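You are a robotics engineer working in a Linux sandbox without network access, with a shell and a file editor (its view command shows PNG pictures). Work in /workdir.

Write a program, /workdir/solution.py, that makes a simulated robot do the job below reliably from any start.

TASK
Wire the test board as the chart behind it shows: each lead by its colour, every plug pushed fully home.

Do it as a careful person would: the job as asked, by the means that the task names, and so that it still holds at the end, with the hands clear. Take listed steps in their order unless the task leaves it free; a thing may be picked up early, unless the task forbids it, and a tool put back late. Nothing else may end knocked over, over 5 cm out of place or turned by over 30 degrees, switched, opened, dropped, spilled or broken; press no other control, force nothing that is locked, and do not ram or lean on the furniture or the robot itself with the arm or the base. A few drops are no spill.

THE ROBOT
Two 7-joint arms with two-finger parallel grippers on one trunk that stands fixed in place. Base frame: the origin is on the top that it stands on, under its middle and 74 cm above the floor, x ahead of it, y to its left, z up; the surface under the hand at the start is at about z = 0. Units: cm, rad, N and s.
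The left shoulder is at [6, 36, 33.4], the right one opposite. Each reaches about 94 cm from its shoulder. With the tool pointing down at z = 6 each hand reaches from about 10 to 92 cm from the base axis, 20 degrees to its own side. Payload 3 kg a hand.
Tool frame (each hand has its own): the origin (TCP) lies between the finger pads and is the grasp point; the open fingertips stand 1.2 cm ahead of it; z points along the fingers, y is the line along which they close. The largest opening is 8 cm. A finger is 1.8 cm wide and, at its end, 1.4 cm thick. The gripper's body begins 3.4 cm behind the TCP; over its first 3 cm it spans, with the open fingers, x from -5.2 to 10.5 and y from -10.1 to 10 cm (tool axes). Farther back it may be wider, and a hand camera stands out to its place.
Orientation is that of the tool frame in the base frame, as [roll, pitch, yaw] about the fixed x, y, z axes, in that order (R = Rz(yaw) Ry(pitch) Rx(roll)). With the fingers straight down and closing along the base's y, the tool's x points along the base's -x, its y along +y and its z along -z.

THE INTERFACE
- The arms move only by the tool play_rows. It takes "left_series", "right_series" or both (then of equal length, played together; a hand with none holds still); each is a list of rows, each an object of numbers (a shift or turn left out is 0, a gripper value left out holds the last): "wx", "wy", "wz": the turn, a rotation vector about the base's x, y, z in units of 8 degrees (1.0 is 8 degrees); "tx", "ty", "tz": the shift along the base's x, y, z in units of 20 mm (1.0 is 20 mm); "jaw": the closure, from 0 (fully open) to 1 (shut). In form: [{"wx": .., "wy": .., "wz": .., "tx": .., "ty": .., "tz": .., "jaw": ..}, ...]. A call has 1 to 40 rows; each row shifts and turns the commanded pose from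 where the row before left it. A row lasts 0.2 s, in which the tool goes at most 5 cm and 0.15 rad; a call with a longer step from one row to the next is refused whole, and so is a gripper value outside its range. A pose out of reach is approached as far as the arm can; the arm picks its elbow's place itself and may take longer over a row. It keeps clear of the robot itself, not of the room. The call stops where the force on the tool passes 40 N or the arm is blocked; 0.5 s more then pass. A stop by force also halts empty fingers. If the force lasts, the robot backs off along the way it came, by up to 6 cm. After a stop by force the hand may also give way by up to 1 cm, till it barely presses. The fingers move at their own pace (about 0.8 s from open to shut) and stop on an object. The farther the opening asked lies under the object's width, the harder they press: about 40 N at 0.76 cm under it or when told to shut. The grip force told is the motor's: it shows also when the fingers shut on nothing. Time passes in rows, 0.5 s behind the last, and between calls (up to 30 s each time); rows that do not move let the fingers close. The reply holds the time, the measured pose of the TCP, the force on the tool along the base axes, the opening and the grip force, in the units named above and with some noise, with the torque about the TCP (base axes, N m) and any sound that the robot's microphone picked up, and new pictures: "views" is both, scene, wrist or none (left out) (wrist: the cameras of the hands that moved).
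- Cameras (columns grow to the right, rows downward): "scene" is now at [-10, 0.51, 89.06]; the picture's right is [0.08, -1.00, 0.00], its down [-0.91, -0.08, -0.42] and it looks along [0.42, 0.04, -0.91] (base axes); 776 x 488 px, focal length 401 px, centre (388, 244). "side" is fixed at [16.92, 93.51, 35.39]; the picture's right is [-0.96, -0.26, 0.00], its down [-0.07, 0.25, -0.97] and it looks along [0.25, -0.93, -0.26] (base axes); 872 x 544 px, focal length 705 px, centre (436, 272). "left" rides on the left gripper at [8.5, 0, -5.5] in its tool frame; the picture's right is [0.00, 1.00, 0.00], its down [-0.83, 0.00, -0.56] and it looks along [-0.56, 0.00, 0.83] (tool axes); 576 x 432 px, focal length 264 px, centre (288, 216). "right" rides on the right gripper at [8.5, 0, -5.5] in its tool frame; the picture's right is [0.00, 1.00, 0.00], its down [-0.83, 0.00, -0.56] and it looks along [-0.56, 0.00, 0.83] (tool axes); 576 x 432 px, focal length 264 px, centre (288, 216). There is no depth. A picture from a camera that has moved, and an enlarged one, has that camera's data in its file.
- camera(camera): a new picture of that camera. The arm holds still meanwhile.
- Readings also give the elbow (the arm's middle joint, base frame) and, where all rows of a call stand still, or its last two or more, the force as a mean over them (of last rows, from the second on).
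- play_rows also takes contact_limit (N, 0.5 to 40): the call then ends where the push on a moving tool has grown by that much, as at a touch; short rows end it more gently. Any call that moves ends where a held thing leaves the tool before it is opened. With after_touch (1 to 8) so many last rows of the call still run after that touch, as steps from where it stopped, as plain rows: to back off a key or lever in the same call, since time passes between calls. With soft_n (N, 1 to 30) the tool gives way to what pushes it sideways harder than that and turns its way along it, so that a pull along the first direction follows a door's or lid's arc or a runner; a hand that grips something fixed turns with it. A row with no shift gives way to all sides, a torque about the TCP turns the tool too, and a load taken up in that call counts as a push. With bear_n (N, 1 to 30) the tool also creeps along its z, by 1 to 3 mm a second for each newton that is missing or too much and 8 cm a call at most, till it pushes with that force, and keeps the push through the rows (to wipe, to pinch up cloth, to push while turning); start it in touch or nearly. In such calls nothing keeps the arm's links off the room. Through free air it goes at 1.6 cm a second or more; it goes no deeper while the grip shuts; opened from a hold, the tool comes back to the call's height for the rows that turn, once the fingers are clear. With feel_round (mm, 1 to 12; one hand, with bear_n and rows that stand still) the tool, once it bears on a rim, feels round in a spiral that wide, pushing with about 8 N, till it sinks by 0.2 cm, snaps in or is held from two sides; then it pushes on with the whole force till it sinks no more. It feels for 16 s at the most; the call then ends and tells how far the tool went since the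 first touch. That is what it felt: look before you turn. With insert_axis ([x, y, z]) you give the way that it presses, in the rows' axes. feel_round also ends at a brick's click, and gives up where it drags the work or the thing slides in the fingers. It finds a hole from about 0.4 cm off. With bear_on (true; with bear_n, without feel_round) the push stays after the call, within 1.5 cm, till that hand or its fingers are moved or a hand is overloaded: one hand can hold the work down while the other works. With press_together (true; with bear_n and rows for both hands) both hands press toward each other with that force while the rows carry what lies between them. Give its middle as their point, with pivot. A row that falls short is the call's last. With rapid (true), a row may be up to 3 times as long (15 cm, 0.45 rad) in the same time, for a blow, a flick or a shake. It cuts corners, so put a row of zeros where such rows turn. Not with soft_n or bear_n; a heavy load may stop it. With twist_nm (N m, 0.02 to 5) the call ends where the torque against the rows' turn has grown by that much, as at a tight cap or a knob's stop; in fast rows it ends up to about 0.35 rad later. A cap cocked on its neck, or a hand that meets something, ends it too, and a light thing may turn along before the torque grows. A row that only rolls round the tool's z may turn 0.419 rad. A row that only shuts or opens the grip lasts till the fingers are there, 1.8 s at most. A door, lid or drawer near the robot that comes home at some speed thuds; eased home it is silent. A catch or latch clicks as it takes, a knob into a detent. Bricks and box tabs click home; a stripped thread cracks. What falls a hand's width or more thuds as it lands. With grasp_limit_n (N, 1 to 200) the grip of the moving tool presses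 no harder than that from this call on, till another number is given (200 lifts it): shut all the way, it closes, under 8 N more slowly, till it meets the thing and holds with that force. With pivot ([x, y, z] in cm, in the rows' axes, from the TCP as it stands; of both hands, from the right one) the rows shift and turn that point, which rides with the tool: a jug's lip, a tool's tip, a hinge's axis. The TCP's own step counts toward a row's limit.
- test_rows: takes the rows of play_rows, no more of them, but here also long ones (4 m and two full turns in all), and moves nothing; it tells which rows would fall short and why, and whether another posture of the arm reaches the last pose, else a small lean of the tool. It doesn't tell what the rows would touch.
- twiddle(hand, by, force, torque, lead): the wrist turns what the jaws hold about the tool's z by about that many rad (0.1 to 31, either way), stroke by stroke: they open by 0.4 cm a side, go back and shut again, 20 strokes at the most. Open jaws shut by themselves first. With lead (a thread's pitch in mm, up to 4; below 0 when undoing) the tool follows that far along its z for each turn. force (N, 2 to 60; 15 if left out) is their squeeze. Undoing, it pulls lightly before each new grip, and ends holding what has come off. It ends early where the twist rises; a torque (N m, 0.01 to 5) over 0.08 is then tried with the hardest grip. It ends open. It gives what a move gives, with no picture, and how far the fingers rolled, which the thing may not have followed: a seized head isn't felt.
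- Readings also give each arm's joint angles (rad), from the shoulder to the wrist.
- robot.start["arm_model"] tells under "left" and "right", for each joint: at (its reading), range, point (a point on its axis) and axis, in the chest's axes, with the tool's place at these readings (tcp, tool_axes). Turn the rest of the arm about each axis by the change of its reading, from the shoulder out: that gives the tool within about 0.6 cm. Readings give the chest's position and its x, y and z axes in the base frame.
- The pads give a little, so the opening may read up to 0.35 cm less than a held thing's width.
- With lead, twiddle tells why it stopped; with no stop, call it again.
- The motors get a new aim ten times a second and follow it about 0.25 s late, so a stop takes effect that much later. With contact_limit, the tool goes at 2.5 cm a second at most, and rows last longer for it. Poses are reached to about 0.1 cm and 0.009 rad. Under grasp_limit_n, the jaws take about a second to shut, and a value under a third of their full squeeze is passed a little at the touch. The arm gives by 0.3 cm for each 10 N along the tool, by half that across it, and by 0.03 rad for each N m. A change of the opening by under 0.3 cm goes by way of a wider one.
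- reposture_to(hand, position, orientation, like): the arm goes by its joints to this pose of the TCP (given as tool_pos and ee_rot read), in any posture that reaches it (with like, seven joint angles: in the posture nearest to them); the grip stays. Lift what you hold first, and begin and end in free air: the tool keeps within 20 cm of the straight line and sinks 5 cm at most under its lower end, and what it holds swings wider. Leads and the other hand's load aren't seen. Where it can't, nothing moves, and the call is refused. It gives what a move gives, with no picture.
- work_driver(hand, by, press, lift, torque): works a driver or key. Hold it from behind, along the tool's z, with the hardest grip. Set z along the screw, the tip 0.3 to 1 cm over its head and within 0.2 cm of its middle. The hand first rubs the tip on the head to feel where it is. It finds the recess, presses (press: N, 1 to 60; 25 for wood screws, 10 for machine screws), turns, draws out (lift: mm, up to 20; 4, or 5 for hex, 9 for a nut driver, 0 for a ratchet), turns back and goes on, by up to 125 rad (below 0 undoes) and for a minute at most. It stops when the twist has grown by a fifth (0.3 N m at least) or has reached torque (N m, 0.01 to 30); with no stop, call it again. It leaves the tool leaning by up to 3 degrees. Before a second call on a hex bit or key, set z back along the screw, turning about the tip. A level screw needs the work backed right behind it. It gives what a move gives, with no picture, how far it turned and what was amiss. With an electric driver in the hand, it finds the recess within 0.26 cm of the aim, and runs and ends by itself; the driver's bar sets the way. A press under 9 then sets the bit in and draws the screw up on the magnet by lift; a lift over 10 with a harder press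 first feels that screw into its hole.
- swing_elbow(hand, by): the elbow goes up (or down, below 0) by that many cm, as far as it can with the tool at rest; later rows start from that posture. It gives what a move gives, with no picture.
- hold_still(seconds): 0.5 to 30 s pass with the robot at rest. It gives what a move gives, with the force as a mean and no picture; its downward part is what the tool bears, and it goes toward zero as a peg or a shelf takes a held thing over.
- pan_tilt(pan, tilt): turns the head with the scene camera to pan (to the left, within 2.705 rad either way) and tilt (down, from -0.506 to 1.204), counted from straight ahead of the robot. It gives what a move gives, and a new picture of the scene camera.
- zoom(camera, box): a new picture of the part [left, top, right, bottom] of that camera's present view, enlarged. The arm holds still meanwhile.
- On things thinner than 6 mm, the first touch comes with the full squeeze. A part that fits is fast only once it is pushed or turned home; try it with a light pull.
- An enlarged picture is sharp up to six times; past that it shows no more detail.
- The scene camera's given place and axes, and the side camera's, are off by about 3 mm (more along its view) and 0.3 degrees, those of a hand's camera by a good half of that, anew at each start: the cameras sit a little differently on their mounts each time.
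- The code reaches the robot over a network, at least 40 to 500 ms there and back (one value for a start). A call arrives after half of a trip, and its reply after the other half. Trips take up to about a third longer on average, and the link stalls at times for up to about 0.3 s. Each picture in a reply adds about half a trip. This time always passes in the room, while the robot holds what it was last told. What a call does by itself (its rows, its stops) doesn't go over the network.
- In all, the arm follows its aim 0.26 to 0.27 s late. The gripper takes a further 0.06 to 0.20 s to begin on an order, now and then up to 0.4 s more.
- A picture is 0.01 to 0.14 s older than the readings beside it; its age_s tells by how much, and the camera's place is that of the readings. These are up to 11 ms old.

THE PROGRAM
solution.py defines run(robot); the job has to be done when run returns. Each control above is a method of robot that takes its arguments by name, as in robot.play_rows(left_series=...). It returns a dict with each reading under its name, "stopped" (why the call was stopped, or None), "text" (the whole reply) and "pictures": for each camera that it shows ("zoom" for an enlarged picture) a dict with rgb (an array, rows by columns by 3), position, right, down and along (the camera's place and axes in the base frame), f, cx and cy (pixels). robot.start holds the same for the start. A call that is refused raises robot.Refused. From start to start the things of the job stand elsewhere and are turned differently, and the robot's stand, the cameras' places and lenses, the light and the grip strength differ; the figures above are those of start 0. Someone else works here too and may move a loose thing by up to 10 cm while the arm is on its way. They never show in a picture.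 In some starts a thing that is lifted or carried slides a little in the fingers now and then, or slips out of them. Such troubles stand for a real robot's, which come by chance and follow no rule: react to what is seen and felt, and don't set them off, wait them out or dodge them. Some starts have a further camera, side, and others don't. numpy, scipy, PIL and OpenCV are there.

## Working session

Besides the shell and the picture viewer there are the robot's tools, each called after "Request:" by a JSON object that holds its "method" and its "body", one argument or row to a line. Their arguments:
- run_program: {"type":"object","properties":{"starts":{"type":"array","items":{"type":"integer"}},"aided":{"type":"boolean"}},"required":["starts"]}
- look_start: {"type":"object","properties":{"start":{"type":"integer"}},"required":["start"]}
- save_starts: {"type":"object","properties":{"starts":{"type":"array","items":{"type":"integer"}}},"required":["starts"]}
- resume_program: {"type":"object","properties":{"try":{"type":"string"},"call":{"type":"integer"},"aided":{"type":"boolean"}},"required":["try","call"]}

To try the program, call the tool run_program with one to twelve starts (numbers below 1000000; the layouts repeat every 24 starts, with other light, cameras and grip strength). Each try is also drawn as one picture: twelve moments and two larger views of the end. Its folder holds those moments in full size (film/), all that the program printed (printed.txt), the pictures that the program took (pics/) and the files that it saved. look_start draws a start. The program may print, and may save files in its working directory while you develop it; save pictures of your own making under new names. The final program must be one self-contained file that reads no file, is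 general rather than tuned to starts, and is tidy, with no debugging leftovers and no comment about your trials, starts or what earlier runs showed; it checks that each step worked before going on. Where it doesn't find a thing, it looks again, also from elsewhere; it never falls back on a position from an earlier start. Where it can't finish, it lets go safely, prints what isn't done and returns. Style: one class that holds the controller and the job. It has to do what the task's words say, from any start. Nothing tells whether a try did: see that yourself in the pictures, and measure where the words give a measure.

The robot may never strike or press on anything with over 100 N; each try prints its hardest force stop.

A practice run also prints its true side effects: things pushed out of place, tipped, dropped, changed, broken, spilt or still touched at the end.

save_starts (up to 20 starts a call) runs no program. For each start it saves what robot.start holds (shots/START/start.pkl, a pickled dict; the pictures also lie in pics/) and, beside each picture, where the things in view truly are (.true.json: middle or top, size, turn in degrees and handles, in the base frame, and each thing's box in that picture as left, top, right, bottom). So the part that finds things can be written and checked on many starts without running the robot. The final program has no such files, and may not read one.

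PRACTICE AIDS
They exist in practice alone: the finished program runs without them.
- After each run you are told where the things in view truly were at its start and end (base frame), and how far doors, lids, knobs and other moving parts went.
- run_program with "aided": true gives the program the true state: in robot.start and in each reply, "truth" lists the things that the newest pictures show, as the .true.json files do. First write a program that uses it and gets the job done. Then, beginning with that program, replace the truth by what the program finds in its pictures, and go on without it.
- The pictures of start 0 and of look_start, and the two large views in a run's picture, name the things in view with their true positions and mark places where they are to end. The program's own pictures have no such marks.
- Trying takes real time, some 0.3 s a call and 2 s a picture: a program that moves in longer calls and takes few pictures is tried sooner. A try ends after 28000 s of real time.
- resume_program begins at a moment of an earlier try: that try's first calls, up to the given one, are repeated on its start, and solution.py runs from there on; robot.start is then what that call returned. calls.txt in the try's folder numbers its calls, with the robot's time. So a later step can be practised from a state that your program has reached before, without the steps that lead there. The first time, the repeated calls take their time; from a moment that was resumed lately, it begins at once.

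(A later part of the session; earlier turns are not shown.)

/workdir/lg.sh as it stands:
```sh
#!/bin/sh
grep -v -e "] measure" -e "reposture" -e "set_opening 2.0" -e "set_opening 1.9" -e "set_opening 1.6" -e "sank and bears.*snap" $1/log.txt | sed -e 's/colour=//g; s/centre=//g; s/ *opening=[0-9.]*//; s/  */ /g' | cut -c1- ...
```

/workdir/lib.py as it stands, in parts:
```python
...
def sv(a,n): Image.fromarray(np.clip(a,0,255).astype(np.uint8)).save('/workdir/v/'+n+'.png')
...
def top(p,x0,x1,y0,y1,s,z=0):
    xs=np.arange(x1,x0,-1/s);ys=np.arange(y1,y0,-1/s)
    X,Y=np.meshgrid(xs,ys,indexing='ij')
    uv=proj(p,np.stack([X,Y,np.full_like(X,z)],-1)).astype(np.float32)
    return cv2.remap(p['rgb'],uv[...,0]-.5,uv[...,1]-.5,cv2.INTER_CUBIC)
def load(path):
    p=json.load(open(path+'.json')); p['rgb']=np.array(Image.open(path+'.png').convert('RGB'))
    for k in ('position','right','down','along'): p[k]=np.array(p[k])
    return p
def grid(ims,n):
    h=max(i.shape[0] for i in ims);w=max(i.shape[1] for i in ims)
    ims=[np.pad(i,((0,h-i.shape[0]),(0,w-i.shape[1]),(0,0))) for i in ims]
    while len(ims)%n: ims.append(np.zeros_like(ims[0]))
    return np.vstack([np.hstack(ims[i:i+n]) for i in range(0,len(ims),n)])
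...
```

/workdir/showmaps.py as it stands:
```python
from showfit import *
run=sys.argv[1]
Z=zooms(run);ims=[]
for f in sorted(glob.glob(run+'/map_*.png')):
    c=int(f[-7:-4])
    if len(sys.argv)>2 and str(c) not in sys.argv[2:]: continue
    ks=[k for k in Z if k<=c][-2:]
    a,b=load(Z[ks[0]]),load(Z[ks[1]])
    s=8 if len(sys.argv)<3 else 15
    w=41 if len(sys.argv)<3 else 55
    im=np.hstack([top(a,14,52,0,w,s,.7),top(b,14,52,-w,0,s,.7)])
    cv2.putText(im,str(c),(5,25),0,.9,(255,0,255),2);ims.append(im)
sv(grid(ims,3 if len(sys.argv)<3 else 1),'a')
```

View /workdir/start0/pics/000_scene.png

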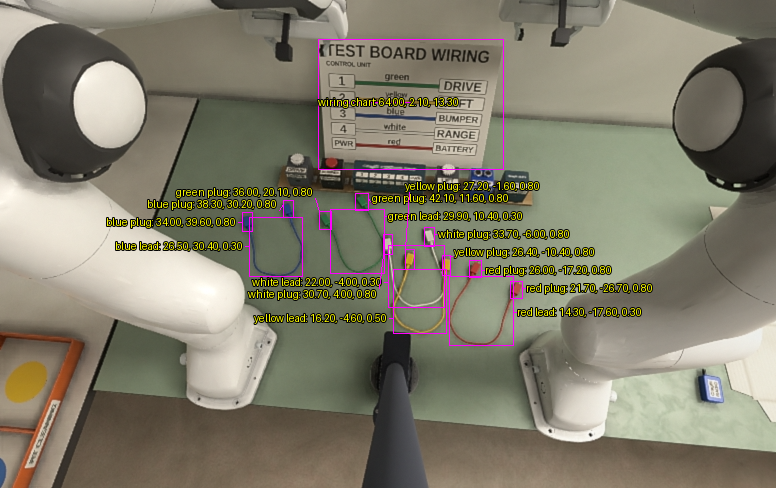

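```bash
cd /workdir && python showmaps.py runs/012_start1 && cp v/a.png v/b.png && python showmaps.py runs/012_start2 && ./lg.sh runs/012_start2 170 | grep -v "fit .*0\.[6-9][0-9] err"
```

```text
[15] plugs b(38,15,22|1.3|11.2r) w(41,-0,2|1.3|11.6l) b(34,25,25|1.3|12.9r) w(40,10,3|1.3|13.7l) g(27,11,28|1.3|14.5r) y(31,-8,1|1.3|15.4l) g(32,1,26|1.3|15.4l) y(31,-18,
[16] > wire ({blue [37.99 15.44 0.75] yaw=0.39} {blue across=3.17} {hand=right skew=0.00 lean=0.21 back=0.35 slack=1.50 clear=0.13})
[34] plugs b(34,25,44|1.3|5.2r) w(41,-0,2|1.3|10.0l) g(27,11,28|1.3|11.4r) w(40,10,3|1.3|12.1l) g(32,1,26|1.3|12.5l) y(31,-8,1|1.3|13.6l) y(31,-18,-1|1.3|13.9l) r(39,-31,
[35] > wire ({blue [34.11 24.67 0.75] yaw=0.77} {blue across=17.53} {hand=right skew=0.00 lean=0.21 back=0.35 slack=1.50 clear=0.13})
[53] plugs w(41,-0,2|1.3|8.9l) g(29,11,25|1.3|10.8r) w(40,10,3|1.3|10.9l) g(32,1,26|1.3|11.4l) y(31,-8,1|1.3|12.4l) y(31,-18,-1|1.3|12.8l) r(39,-31,-35|1.3|19.0l) r(33,-3
[54] > wire ({white [40.99 -0.21 0.75] yaw=0.03} {white across=-19.71} {hand=left skew=0.15 lean=0.31 back=0.35 slack=1.50 clear=0.13})
[72] plugs g(29,11,25|1.3|6.5r) w(39,8,36|1.2|6.7X) y(31,-18,-0|1.3|7.8l) y(31,-8,1|1.3|8.1l) g(33,1,32|1.3|8.6l) r(39,-31,-35|1.3|13.4l) r(33,-39,-38|1.3|13.7l)
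[73] > wire ({green [28.6 11.18 0.75] yaw=0.44} {green across=25.97} {hand=right skew=0.00 lean=0.21 back=0.35 slack=1.50 clear=0.55})
[92] plugs g(34,-0,-28|1.3|-0.4l) y(31,-8,1|1.3|8.0l) w(40,8,39|0.9|8.5X) y(31,-18,-1|1.3|8.8l) r(39,-31,-35|1.3|16.2l) r(33,-39,-38|1.3|16.5l)
[93] > wire ({green [33.61 -0.41 0.75] yaw=-0.49} {green across=9.69} {hand=left skew=-0.15 lean=0.21 back=0.35 slack=1.50 clear=0.13})
[111] plugs y(31,-8,1|1.3|1.0l) y(31,-18,-1|1.3|1.3l) w(38,16,99|0.9|2.9X) r(39,-31,-35|1.3|8.3l) r(33,-39,-38|1.3|8.6l)
[112] > wire ({yellow [31.11 -7.9 0.75] yaw=0.02} {yellow across=6.41} {hand=left skew=0.00 lean=0.21 back=0.35 slack=1.50 clear=0.13})
[121] set_opening 1.59
[130] plugs y(32,-17,-67|1.3|-6.0l) w(38,15,77|1.2|-0.5X) r(39,-31,-35|1.3|3.3l) r(33,-39,-38|1.3|3.6l)
[131] > wire ({yellow [ 31.79 -16.63 0.75] yaw=-1.17} {yellow across=-11.31} {hand=left skew=0.00 lean=0.21 back=0.35 slack=1.50 clear=0.13})
[140] set_opening 1.57
[149] plugs w(38,15,77|1.2|-1.0X) r(39,-31,-35|1.3|3.1l) r(33,-39,-38|1.3|3.4l)
[149] > pull_out ({white [38.03 15.3 0.75] yaw=1.34})
[153] set_opening 0.28
[154] play_rows left [29.61, 2.36, 2.46] [2.1, -3.2, -0.2] 0.28 the force on the tool changed by as much as was asked; the c 
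[155] set_opening 2.17
[156] play_rows left [33.88, 2.63, 18.0] [0.3, 0.4, 0.4] 2.23 the force on the tool passed its limit at 46 N (the readings pop 
[159] plugs w(35,13,73|1.2|-1.0X) r(39,-31,-35|1.3|3.1l) r(33,-39,-38|1.3|3.4l)
[159] > pull_out ({white [34.73 12.95 0.75] yaw=1.27})
[163] set_opening 0.31
[164] play_rows left [25.44, 3.77, 2.43] [2.9, -2.6, -0.3] 0.31 the force on the tool changed by as much as was asked; the c pop 
[165] set_opening 2.23
[169] plugs w(33,5,36|1.2|-5.2l) r(39,-31,-35|1.3|3.1l) r(33,-39,-38|1.3|3.4l)
[170] > wire ({white [32.71 5.44 0.75] yaw=0.63} {white across=-0.15} {hand=left skew=0.00 lean=0.21 back=0.35 slack=1.50 clear=0.55})
[188] plugs r(39,-31,-35|1.3|3.1l) r(33,-39,-38|1.3|3.4l)
[189] > wire ({red [ 39.47 -31.1 0.75] yaw=-0.62} {red across=-3.43} {hand=left skew=0.15 lean=0.31 back=0.35 slack=1.50 clear=0.13})
[208] plugs r(32,-28,-73|1.3|-6.0l)
[209] > wire ({red [ 31.6 -28.22 0.75] yaw=-1.28} {red across=-28.19} {hand=left skew=0.00 lean=0.21 back=0.35 slack=1.50 clear=0.13})
[226] gap_at 0.01
[228] fit [-0.23 -0. -0. ] 0.10 err [ 4.37 -3.01 2.96] tilt 79 rise 0.0
[228] gap_at None
[230] fit [-0.19 0. 0. ] 0.10 err [ 4.42 -3. 2.96] tilt 79 rise 0.0
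[230] gap_at None
[232] fit [-0.18 -0.01 -0. ] 0.10 err [ 4.43 -3.01 2.96] tilt 79 rise 0.0
[232] gap_at None
[234] gap_at -0.00
[236] gap_at -0.02
[238] fit [-0.18 0. -0. ] 0.10 err [ 7.68 -7.11 2.97] tilt 75 rise 0.0
[238] gap_at None
[240] fit [-0.23 0.01 -0. ] 0.10 err [ 7.63 -7.1 2.97] tilt 75 rise 0.0
[240] gap_at None
[242] fit [-0.23 0. -0. ] 0.11 err [ 7.63 -7.1 2.97] tilt 75 rise 0.0
[242] gap_at None
[244] fit [-0.43 0.22 0. ] 0.50 err [ 0.09 -0.18 -0.05] tilt 89 rise 0.0
[244] gap_at 0.43
[244] > press_home ({white across=-19.71} 0.43)
[246] play_rows left [39.6, -18.25, 4.75] [-0.9, 0.3, 0.7] 1.08 the force on the tool changed by as much as was asked; the c 
[249] fit [-0.7 0.22 0. ] 0.52 err [-0.18 -0.19 0.15] tilt 94 rise 0.0
[249] gap_at 0.70
[249] > press_home ({white across=-19.71} 0.70)
[251] play_rows left [39.62, -18.13, 4.82] [-0.3, 0.2, 0.1] 1.06 the force on the tool changed by as much as was asked; the c 
[254] fit [-0.69 0.4 -0. ] 0.57 err [-0.17 -0.01 0.05] tilt 93 rise 0.0
[254] gap_at 0.69
[256] gap_at -0.09
[259] gap_at -0.06
[261] gap_at 0.01
[263] gap_at 0.04
[266] plugs w(43,-18,-16|0.9|-4.0l) y(39,11,16|1.2|0.8l) y(36,-2,-86|1.3|5.0X)
[267] > wire ({white [ 43.08 -18.09 0.75] yaw=-0.29} {white across=-19.71} {hand=left skew=0.15 lean=0.42 back=0.85 slack=1.50 clear=0.13})
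[269] fit [1.09 0.19 0.1 ] 0.08 err [ 1.02 -0.23 -3.19] tilt 93 rise -0.0
[269] ! wire the white plug is no longer where it was
[272] plugs w(43,-18,-16|0.9|-2.1r) y(39,11,16|1.2|0.8l) y(36,-2,-86|1.3|5.0X)
[273] > wire ({white [ 43.07 -18.07 0.75] yaw=-0.29} {white across=-19.71} {hand=right skew=0.15 lean=0.42 back=0.85 slack=1.50 clear=0.13})
[279] ! wire the white plug is no longer where it was
[282] plugs w(43,-18,-16|0.9|-0.0l) y(39,11,16|1.2|0.8l) y(36,-2,-86|1.3|5.0X)
[283] > wire ({white [ 43.1 -18.11 0.75] yaw=-0.29} {white across=-19.71} {hand=left skew=0.15 lean=0.42 back=0.85 slack=1.50 clear=0.13})
[285] fit [1.2 0.25 0.06] 0.11 err [ 1.15 -0.19 -3.19] tilt 93 rise -0.0
[285] ! wire the white plug is no longer where it was
[288] plugs y(39,11,16|1.2|0.8l) w(43,-18,-16|0.9|1.9r) y(36,-2,-86|1.3|5.0X)
[289] > wire ({yellow [38.73 10.75 0.75] yaw=0.28} {yellow across=6.41} {hand=left skew=0.00 lean=0.31 back=0.35 slack=1.50 clear=0.55})
[295] play_rows left [38.79, 10.96, 5.08] [-3.1, -0.1, -3.8] 1.6 the force on the tool changed by as much as was asked; the c 
[295] > put_down (left {yellow [38.73 10.75 0.75] yaw=0.28})
[296] play_rows left [38.77, 10.98, 5.18] [-4.9, 0.3, -3.9] 1.6 the force on the tool changed by as much as was asked; the c 
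[297] play_rows left [39.06, 10.83, 1.9] [0.2, -0.6, 0.9] 1.6 the force on the tool changed by as much as was asked; the c 
[298] set_opening 3.03
[298] ! wire the lead was held back on its way
[302] plugs y(39,11,13|1.3|1.8r) w(43,-18,-17|0.9|2.5r) y(36,-2,-86|1.3|5.0X)
[303] > wire ({yellow [38.85 10.59 0.75] yaw=0.22} {yellow across=6.41} {hand=right skew=0.00 lean=0.21 back=0.35 slack=1.50 clear=0.55})
[313] play_rows right [38.76, 10.65, 5.15] [-0.3, -0.6, -3.5] 1.6 the force on the tool changed by as much as was asked; the c 
[313] > put_down (right {yellow [38.85 10.59 0.75] yaw=0.22})
[314] play_rows right [38.73, 10.75, 5.4] [-2.1, -0.9, -5.2] 1.6 the force on the tool changed by as much as was asked; the c 
[315] play_rows right [38.73, 10.77, 2.05] [-0.9, 0.1, 0.0] 1.6 the force on the tool changed by as much as was asked; the c 
[316] set_opening 2.99
[316] ! wire the lead was held back on its way
[319] plugs w(43,-18,-16|0.9|2.6r) y(36,-2,-86|1.3|5.0X) y(39,11,12|1.3|5.0l)
[320] > wire ({white [ 43.14 -18.1 0.75] yaw=-0.28} {white across=-19.71} {hand=right skew=0.15 lean=0.42 back=0.85 slack=0.80 clear=0.13})
[322] fit [ 0.83 -0.11 0.21] 0.34 err [ 0.81 -0.52 -2.91] tilt 93 rise -0.0
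[322] ! wire the white plug is no longer where it was
[323] end 682.8 ['r', 'r', 'l', None, 'r', 'l', 'l', None, None, 'l']
```

View /workdir/v/b.png

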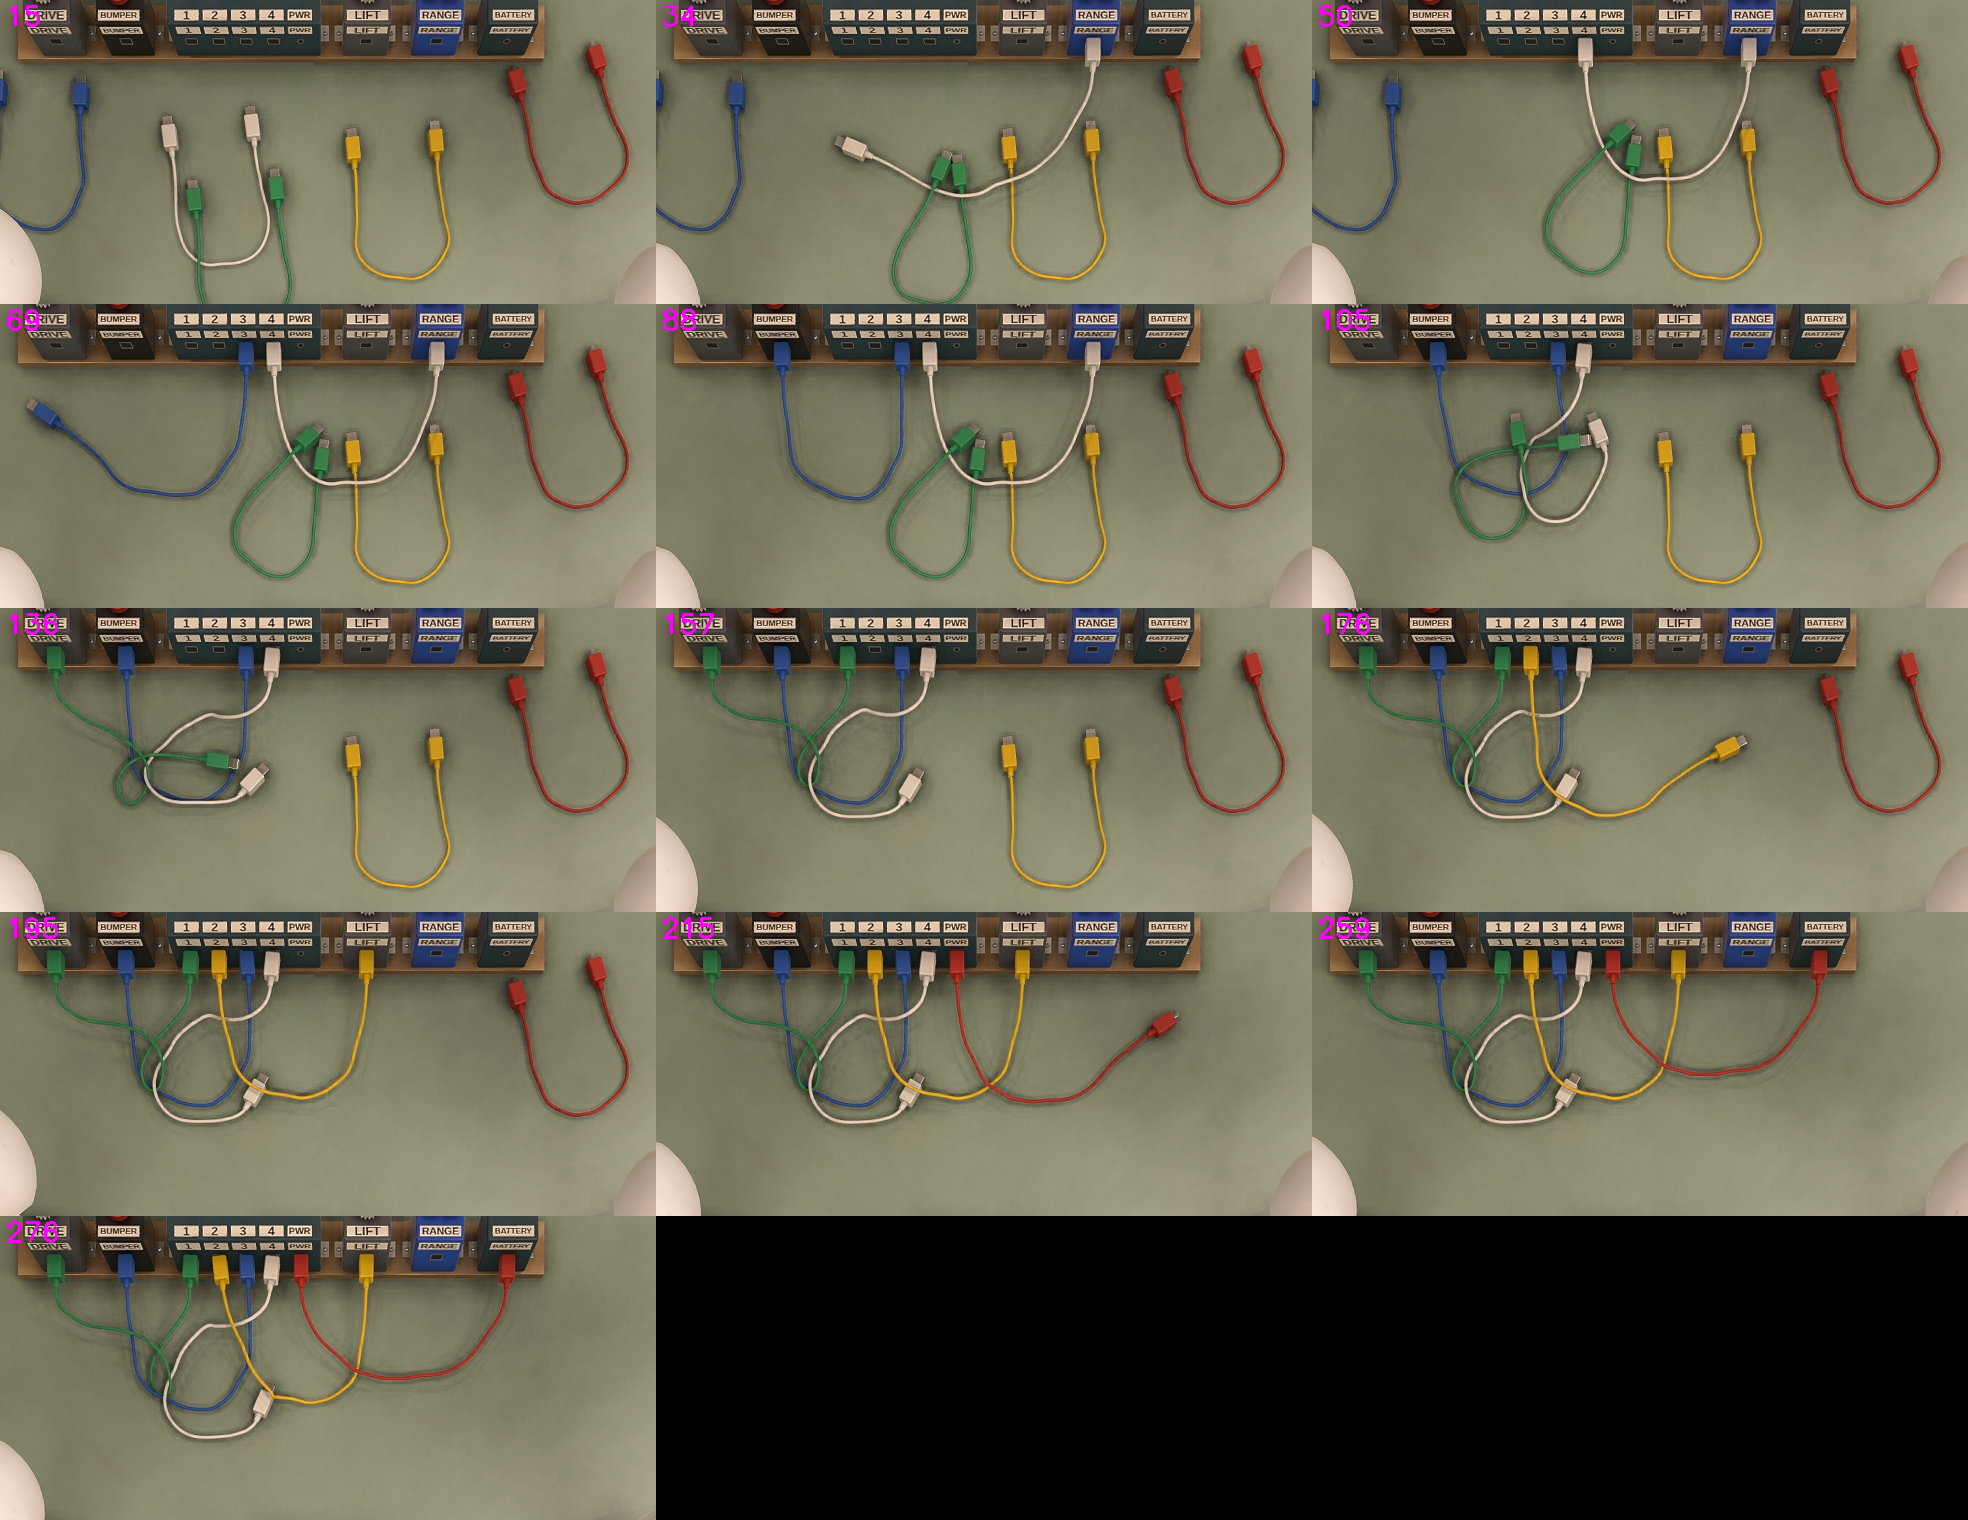

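View /workdir/v/a.png

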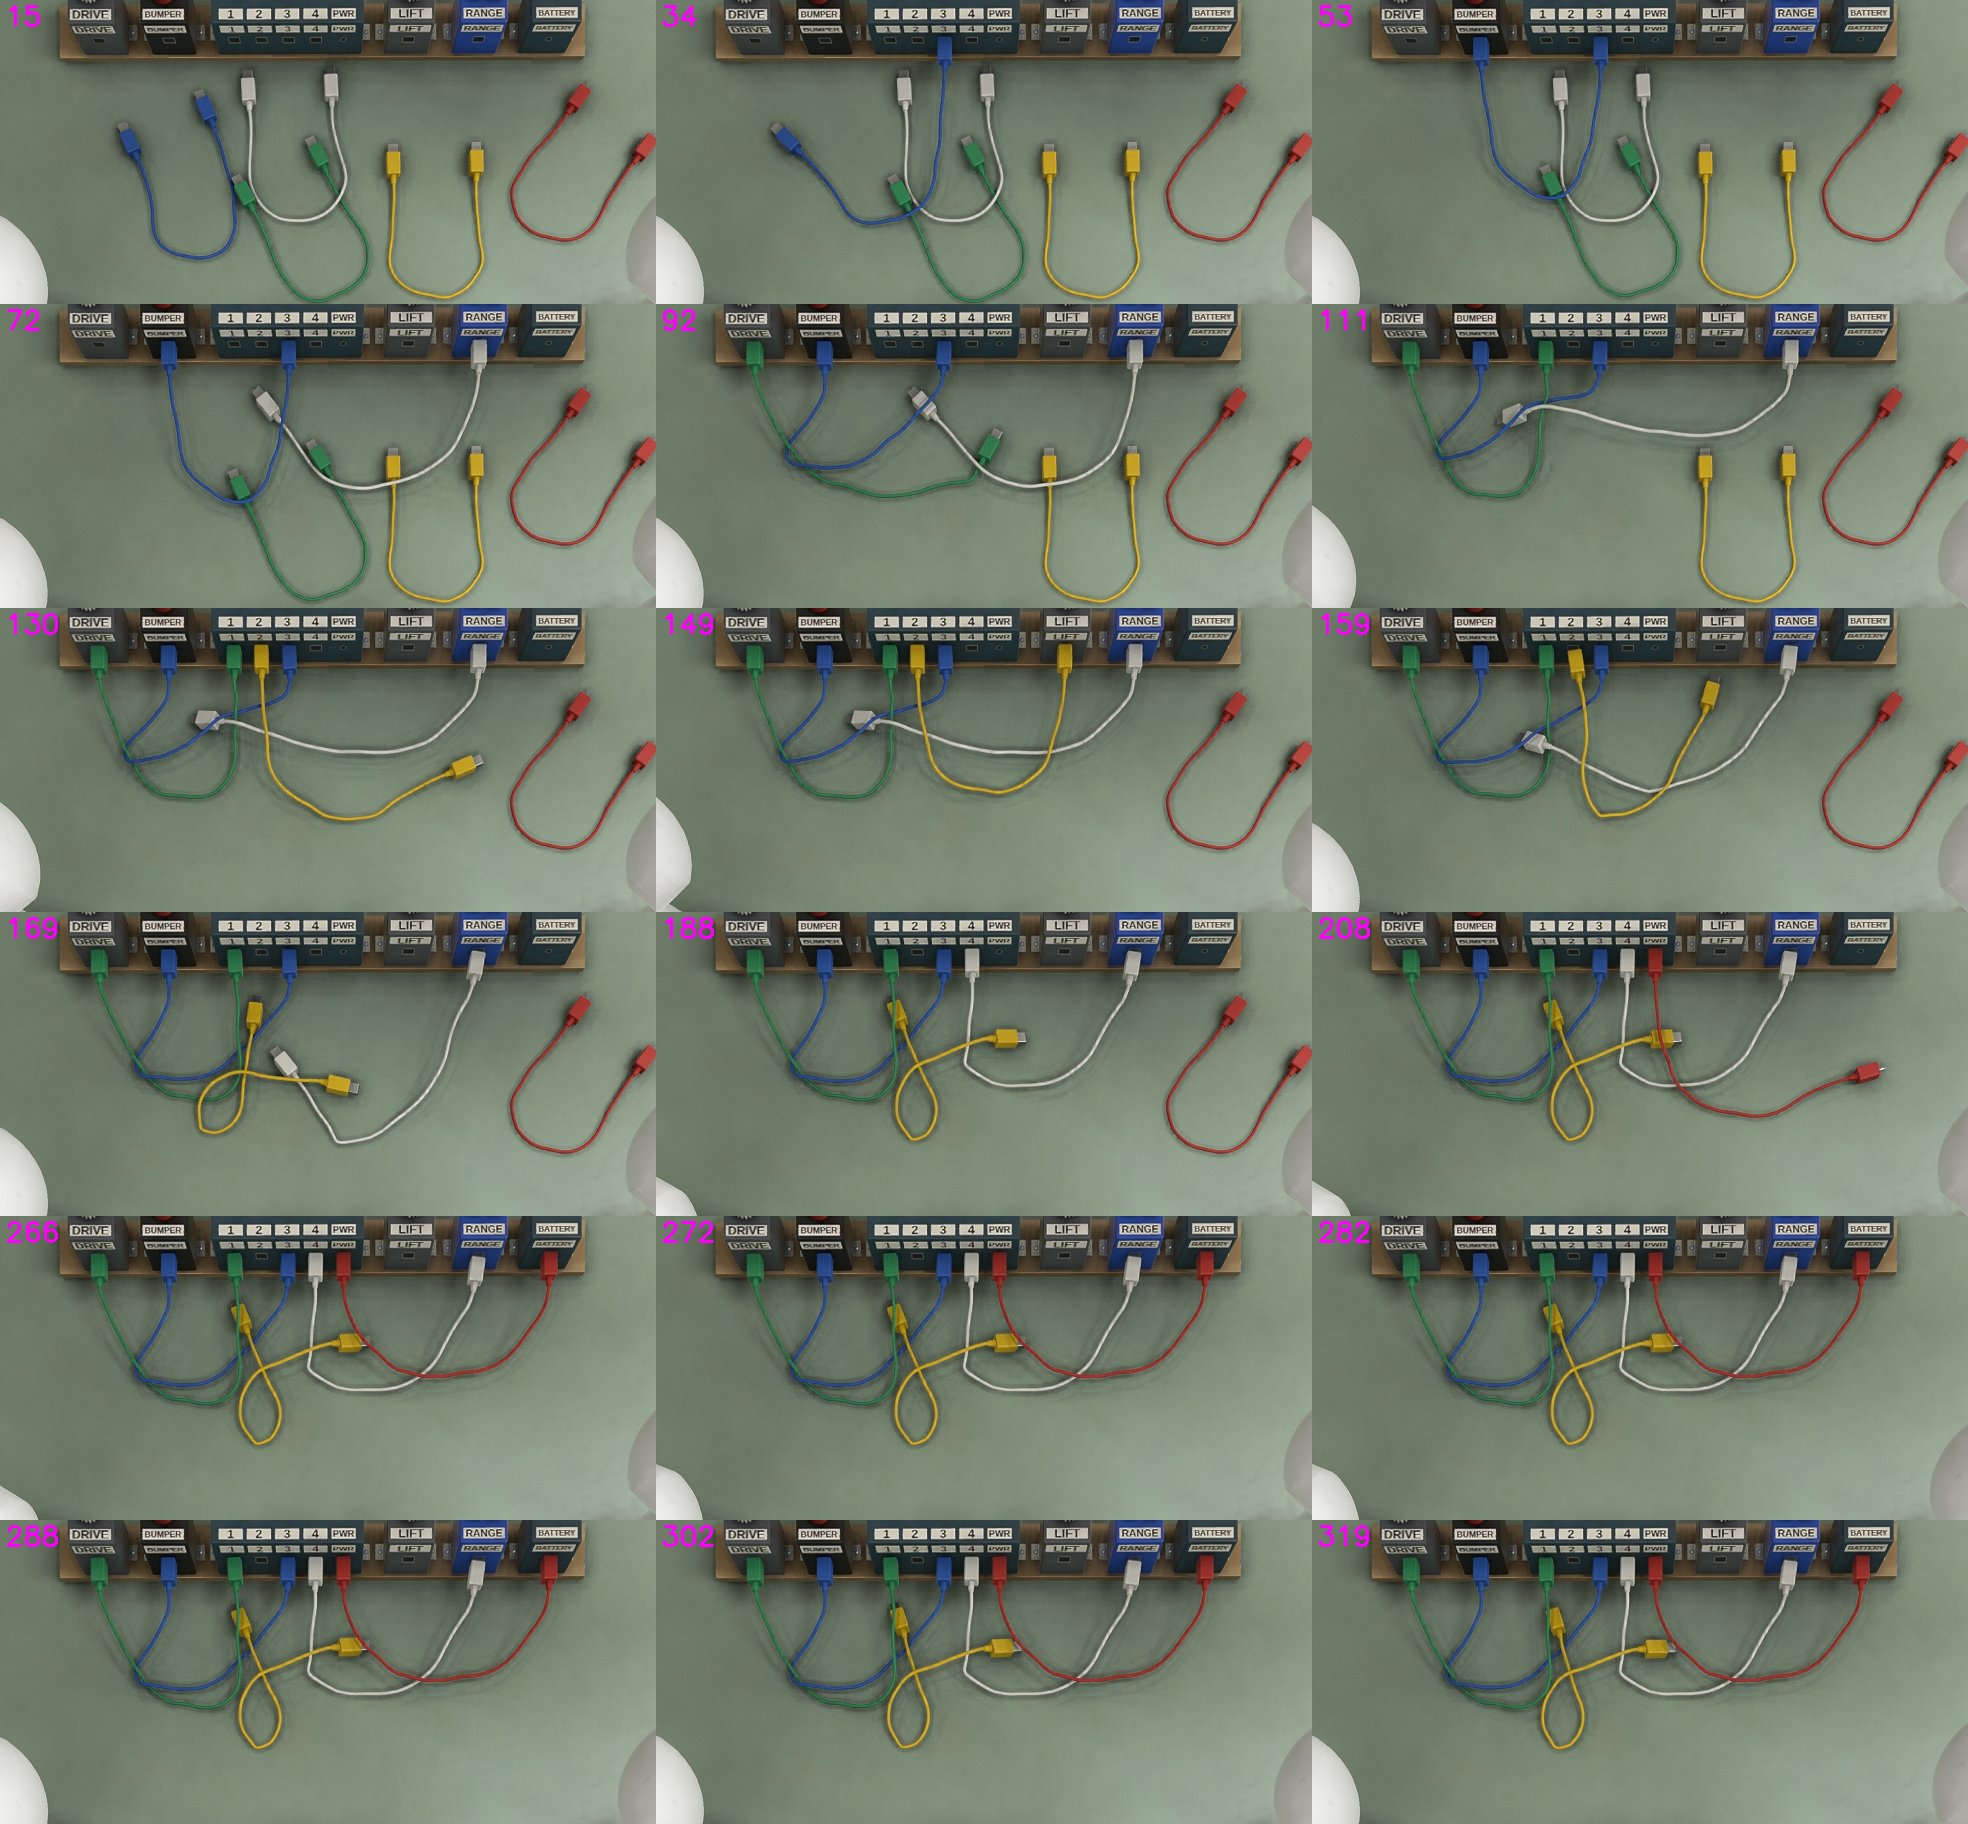

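```bash
cd /workdir && cat lib.py; ls shots | tr '\n' ' '; ls shots/0 shots/0/pics; python - <<'E'
import json,glob
f=sorted(glob.glob('shots/0/pics/*scene*.true.json'))[0]
d=json.load(open(f)); 
for t in (d if isinstance(d,list) else d['things']): print({k:v for k,v in t.items() if k!='box'})
E
```

```text
import pickle,numpy as np,cv2,sys,json
from PIL import Image
def sv(a,n): Image.fromarray(np.clip(a,0,255).astype(np.uint8)).save('/workdir/v/'+n+'.png')
def proj(p,P):
    d=np.asarray(P,float)-np.asarray(p['position'])
    z=d@np.asarray(p['along'])
    return np.stack([p['cx']+p['f']*(d@np.asarray(p['right']))/z,p['cy']+p['f']*(d@np.asarray(p['down']))/z],-1)
def top(p,x0,x1,y0,y1,s,z=0):
    xs=np.arange(x1,x0,-1/s);ys=np.arange(y1,y0,-1/s)
    X,Y=np.meshgrid(xs,ys,indexing='ij')
    uv=proj(p,np.stack([X,Y,np.full_like(X,z)],-1)).astype(np.float32)
    return cv2.remap(p['rgb'],uv[...,0]-.5,uv[...,1]-.5,cv2.INTER_CUBIC)
def load(path):
    p=json.load(open(path+'.json')); p['rgb']=np.array(Image.open(path+'.png').convert('RGB'))
    for k in ('position','right','down','along'): p[k]=np.array(p[k])
    return p
def grid(ims,n):
    h=max(i.shape[0] for i in ims);w=max(i.shape[1] for i in ims)
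    ims=[np.pad(i,((0,h-i.shape[0]),(0,w-i.shape[1]),(0,0))) for i in ims]
    while len(ims)%n: ims.append(np.zeros_like(ims[0]))
    return np.vstack([np.hstack(ims[i:i+n]) for i in range(0,len(ims),n)])
def ray(p,uv):
    uv=np.asarray(uv,float)
    d=p['along']+(uv[...,:1]-p['cx'])/p['f']*p['right']+(uv[...,1:]-p['cy'])/p['f']*p['down']
    return d/np.linalg.norm(d,axis=-1,keepdims=True)
def tri(obs):
    A=np.zeros((3,3));b=np.zeros(3)
    for p,uv in obs:
        d=ray(p,uv);M=np.eye(3)-np.outer(d,d);A+=M;b+=M@p['position']
    X=np.linalg.solve(A,b)
    return X.round(2),[(proj(p,X)-uv).round(1) for p,uv in obs]
def hit(p,uv,ax,val):
    d=ray(p,uv);t=(val-p['position'][ax])/d[...,ax]
    return p['position']+t[...,None]*d
def front(p,x,y0,y1,z0,z1,s):
    ys=np.arange(y1,y0,-1/s);zs=np.arange(z1,z0,-1/s)
    Z,Y=np.meshgrid(zs,ys,indexing='ij')
    uv=proj(p,np.stack([np.full_like(Y,x),Y,Z],-1)).astype(np.float32)
    return cv2.remap(p['rgb'],uv[...,0]-.5,uv[...,1]-.5,cv2.INTER_CUBIC)
import glob
def last(): return sorted(glob.glob('/workdir/runs/*'))[-1]
def pics(run=None,pat='*'):
    run=run or last()
    return [f[:-4] for f in sorted(glob.glob(run+'/pics/'+pat+'.png')) if '/000_' not in f]
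def sheet(fs,n=3,name='a',w=576):
    ims=[]
    for f in fs:
        im=np.array(Image.open(f+'.png').convert('RGB'))
        im=cv2.resize(im,(w,int(im.shape[0]*w/im.shape[1])),interpolation=cv2.INTER_AREA)
        cv2.putText(im,f.split('/')[-1],(5,18),0,.6,(255,0,255),2);ims.append(im)
    sv(grid(ims,n),name)
0 1 10 11 12 13 14 15 16 17 18 19 2 20 21 22 23 3 4 5 6 7 8 9 shots/0:
pics
start.pkl

shots/0/pics:
000_left.json
000_left.png
000_left.true.json
000_right.json
000_right.png
000_right.true.json
000_scene.json
000_scene.png
000_scene.true.json
000_side.json
000_side.png
000_side.true.json
{'name': 'green lead', 'centre': [29.9, 10.4, 0.3], 'corners': [[23.2, 11.4, 0.2], [27.6, 5.0, 0.2], [40.2, 10.3, 0.7], [34.1, 18.7, 0.7]], 'top_z': 0.7}
{'name': 'green plug', 'centre': [36.0, 20.1, 0.8], 'size': [1.7, 1.5, 5.1], 'yaw': -54.0, 'tilt': 90, 'foot_top_z': [0.0, 1.5]}
{'name': 'green plug', 'centre': [42.1, 11.6, 0.8], 'size': [1.7, 1.5, 5.1], 'yaw': -54.0, 'tilt': 90, 'foot_top_z': [0.0, 1.5]}
{'name': 'yellow lead', 'centre': [16.2, -4.6, 0.5], 'corners': [[11.1, -8.0, 0.2], [24.1, -10.2, 0.8], [24.8, -1.2, 0.8], [12.3, 0.3, 0.5]], 'top_z': 0.8}
{'name': 'yellow plug', 'centre': [27.2, -1.6, 0.8], 'size': [1.7, 1.5, 5.1], 'yaw': -100.0, 'tilt': 90, 'foot_top_z': [0.0, 1.5]}
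{'name': 'yellow plug', 'centre': [26.4, -10.4, 0.8], 'size': [1.7, 1.5, 5.1], 'yaw': -95.0, 'tilt': 88, 'foot_top_z': [0.0, 1.6]}
{'name': 'blue lead', 'centre': [26.5, 30.4, 0.3], 'corners': [[21.1, 33.4, 0.2], [23.5, 24.9, 0.2], [36.2, 29.2, 0.7], [31.8, 38.6, 0.7]], 'top_z': 0.7}
{'name': 'blue plug', 'centre': [34.0, 39.6, 0.8], 'size': [1.7, 1.5, 5.1], 'yaw': -65.0, 'tilt': 90, 'foot_top_z': [0.0, 1.5]}
{'name': 'blue plug', 'centre': [38.3, 30.2, 0.8], 'size': [1.7, 1.5, 5.1], 'yaw': -65.0, 'tilt': 90, 'foot_top_z': [0.0, 1.5]}
{'name': 'white lead', 'centre': [22.0, -4.0, 0.3], 'corners': [[16.3, -1.5, 0.2], [18.7, -9.4, 0.2], [31.5, -6.7, 0.7], [28.4, 3.5, 0.7]], 'top_z': 0.7}
{'name': 'white plug', 'centre': [30.7, 4.0, 0.8], 'size': [1.7, 1.5, 5.1], 'yaw': -76.0, 'tilt': 90, 'foot_top_z': [0.0, 1.5]}
{'name': 'white plug', 'centre': [33.7, -6.0, 0.8], 'size': [1.7, 1.5, 5.1], 'yaw': -72.0, 'tilt': 90, 'foot_top_z': [0.0, 1.5]}
{'name': 'red lead', 'centre': [14.3, -17.6, 0.3], 'corners': [[8.8, -20.2, 0.2], [19.7, -25.8, 0.7], [24.1, -16.3, 0.7], [12.2, -11.8, 0.2]], 'top_z': 0.7}
{'name': 'red plug', 'centre': [26.0, -17.2, 0.8], 'size': [1.7, 1.5, 4.8], 'yaw': -115.0, 'tilt': 90, 'foot_top_z': [0.0, 1.5]}
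{'name': 'red plug', 'centre': [21.7, -26.7, 0.8], 'size': [1.7, 1.5, 4.8], 'yaw': -115.0, 'tilt': 90, 'foot_top_z': [0.0, 1.5]}
{'name': 'wiring chart', 'centre': [64.0, 2.1, 13.3], 'size': [42.0, 19.3, 26.5], 'yaw': -89.0, 'tilt': 0, 'foot_top_z': [0.0, 26.5]}
```

```bash
cd /workdir && cat > lay24.py <<'E'
from lib import *
for part,rng in (('a',range(12)),('b',range(12,24))):
    ims=[]
    for i in rng:
        p=load(f'shots/{i}/pics/000_scene')
        im=top(p,2,58,-58,58,5.5,0.5).copy()
        for x in (10,20,27): cv2.line(im,(0,int((58-x)*5.5)),(12,int((58-x)*5.5)),(255,0,255),1)
        cv2.putText(im,str(i),(5,22),0,.8,(255,0,255),2);ims.append(im)
    sv(grid(ims,3),part)
E
python lay24.py
```

```text
(no output)
```

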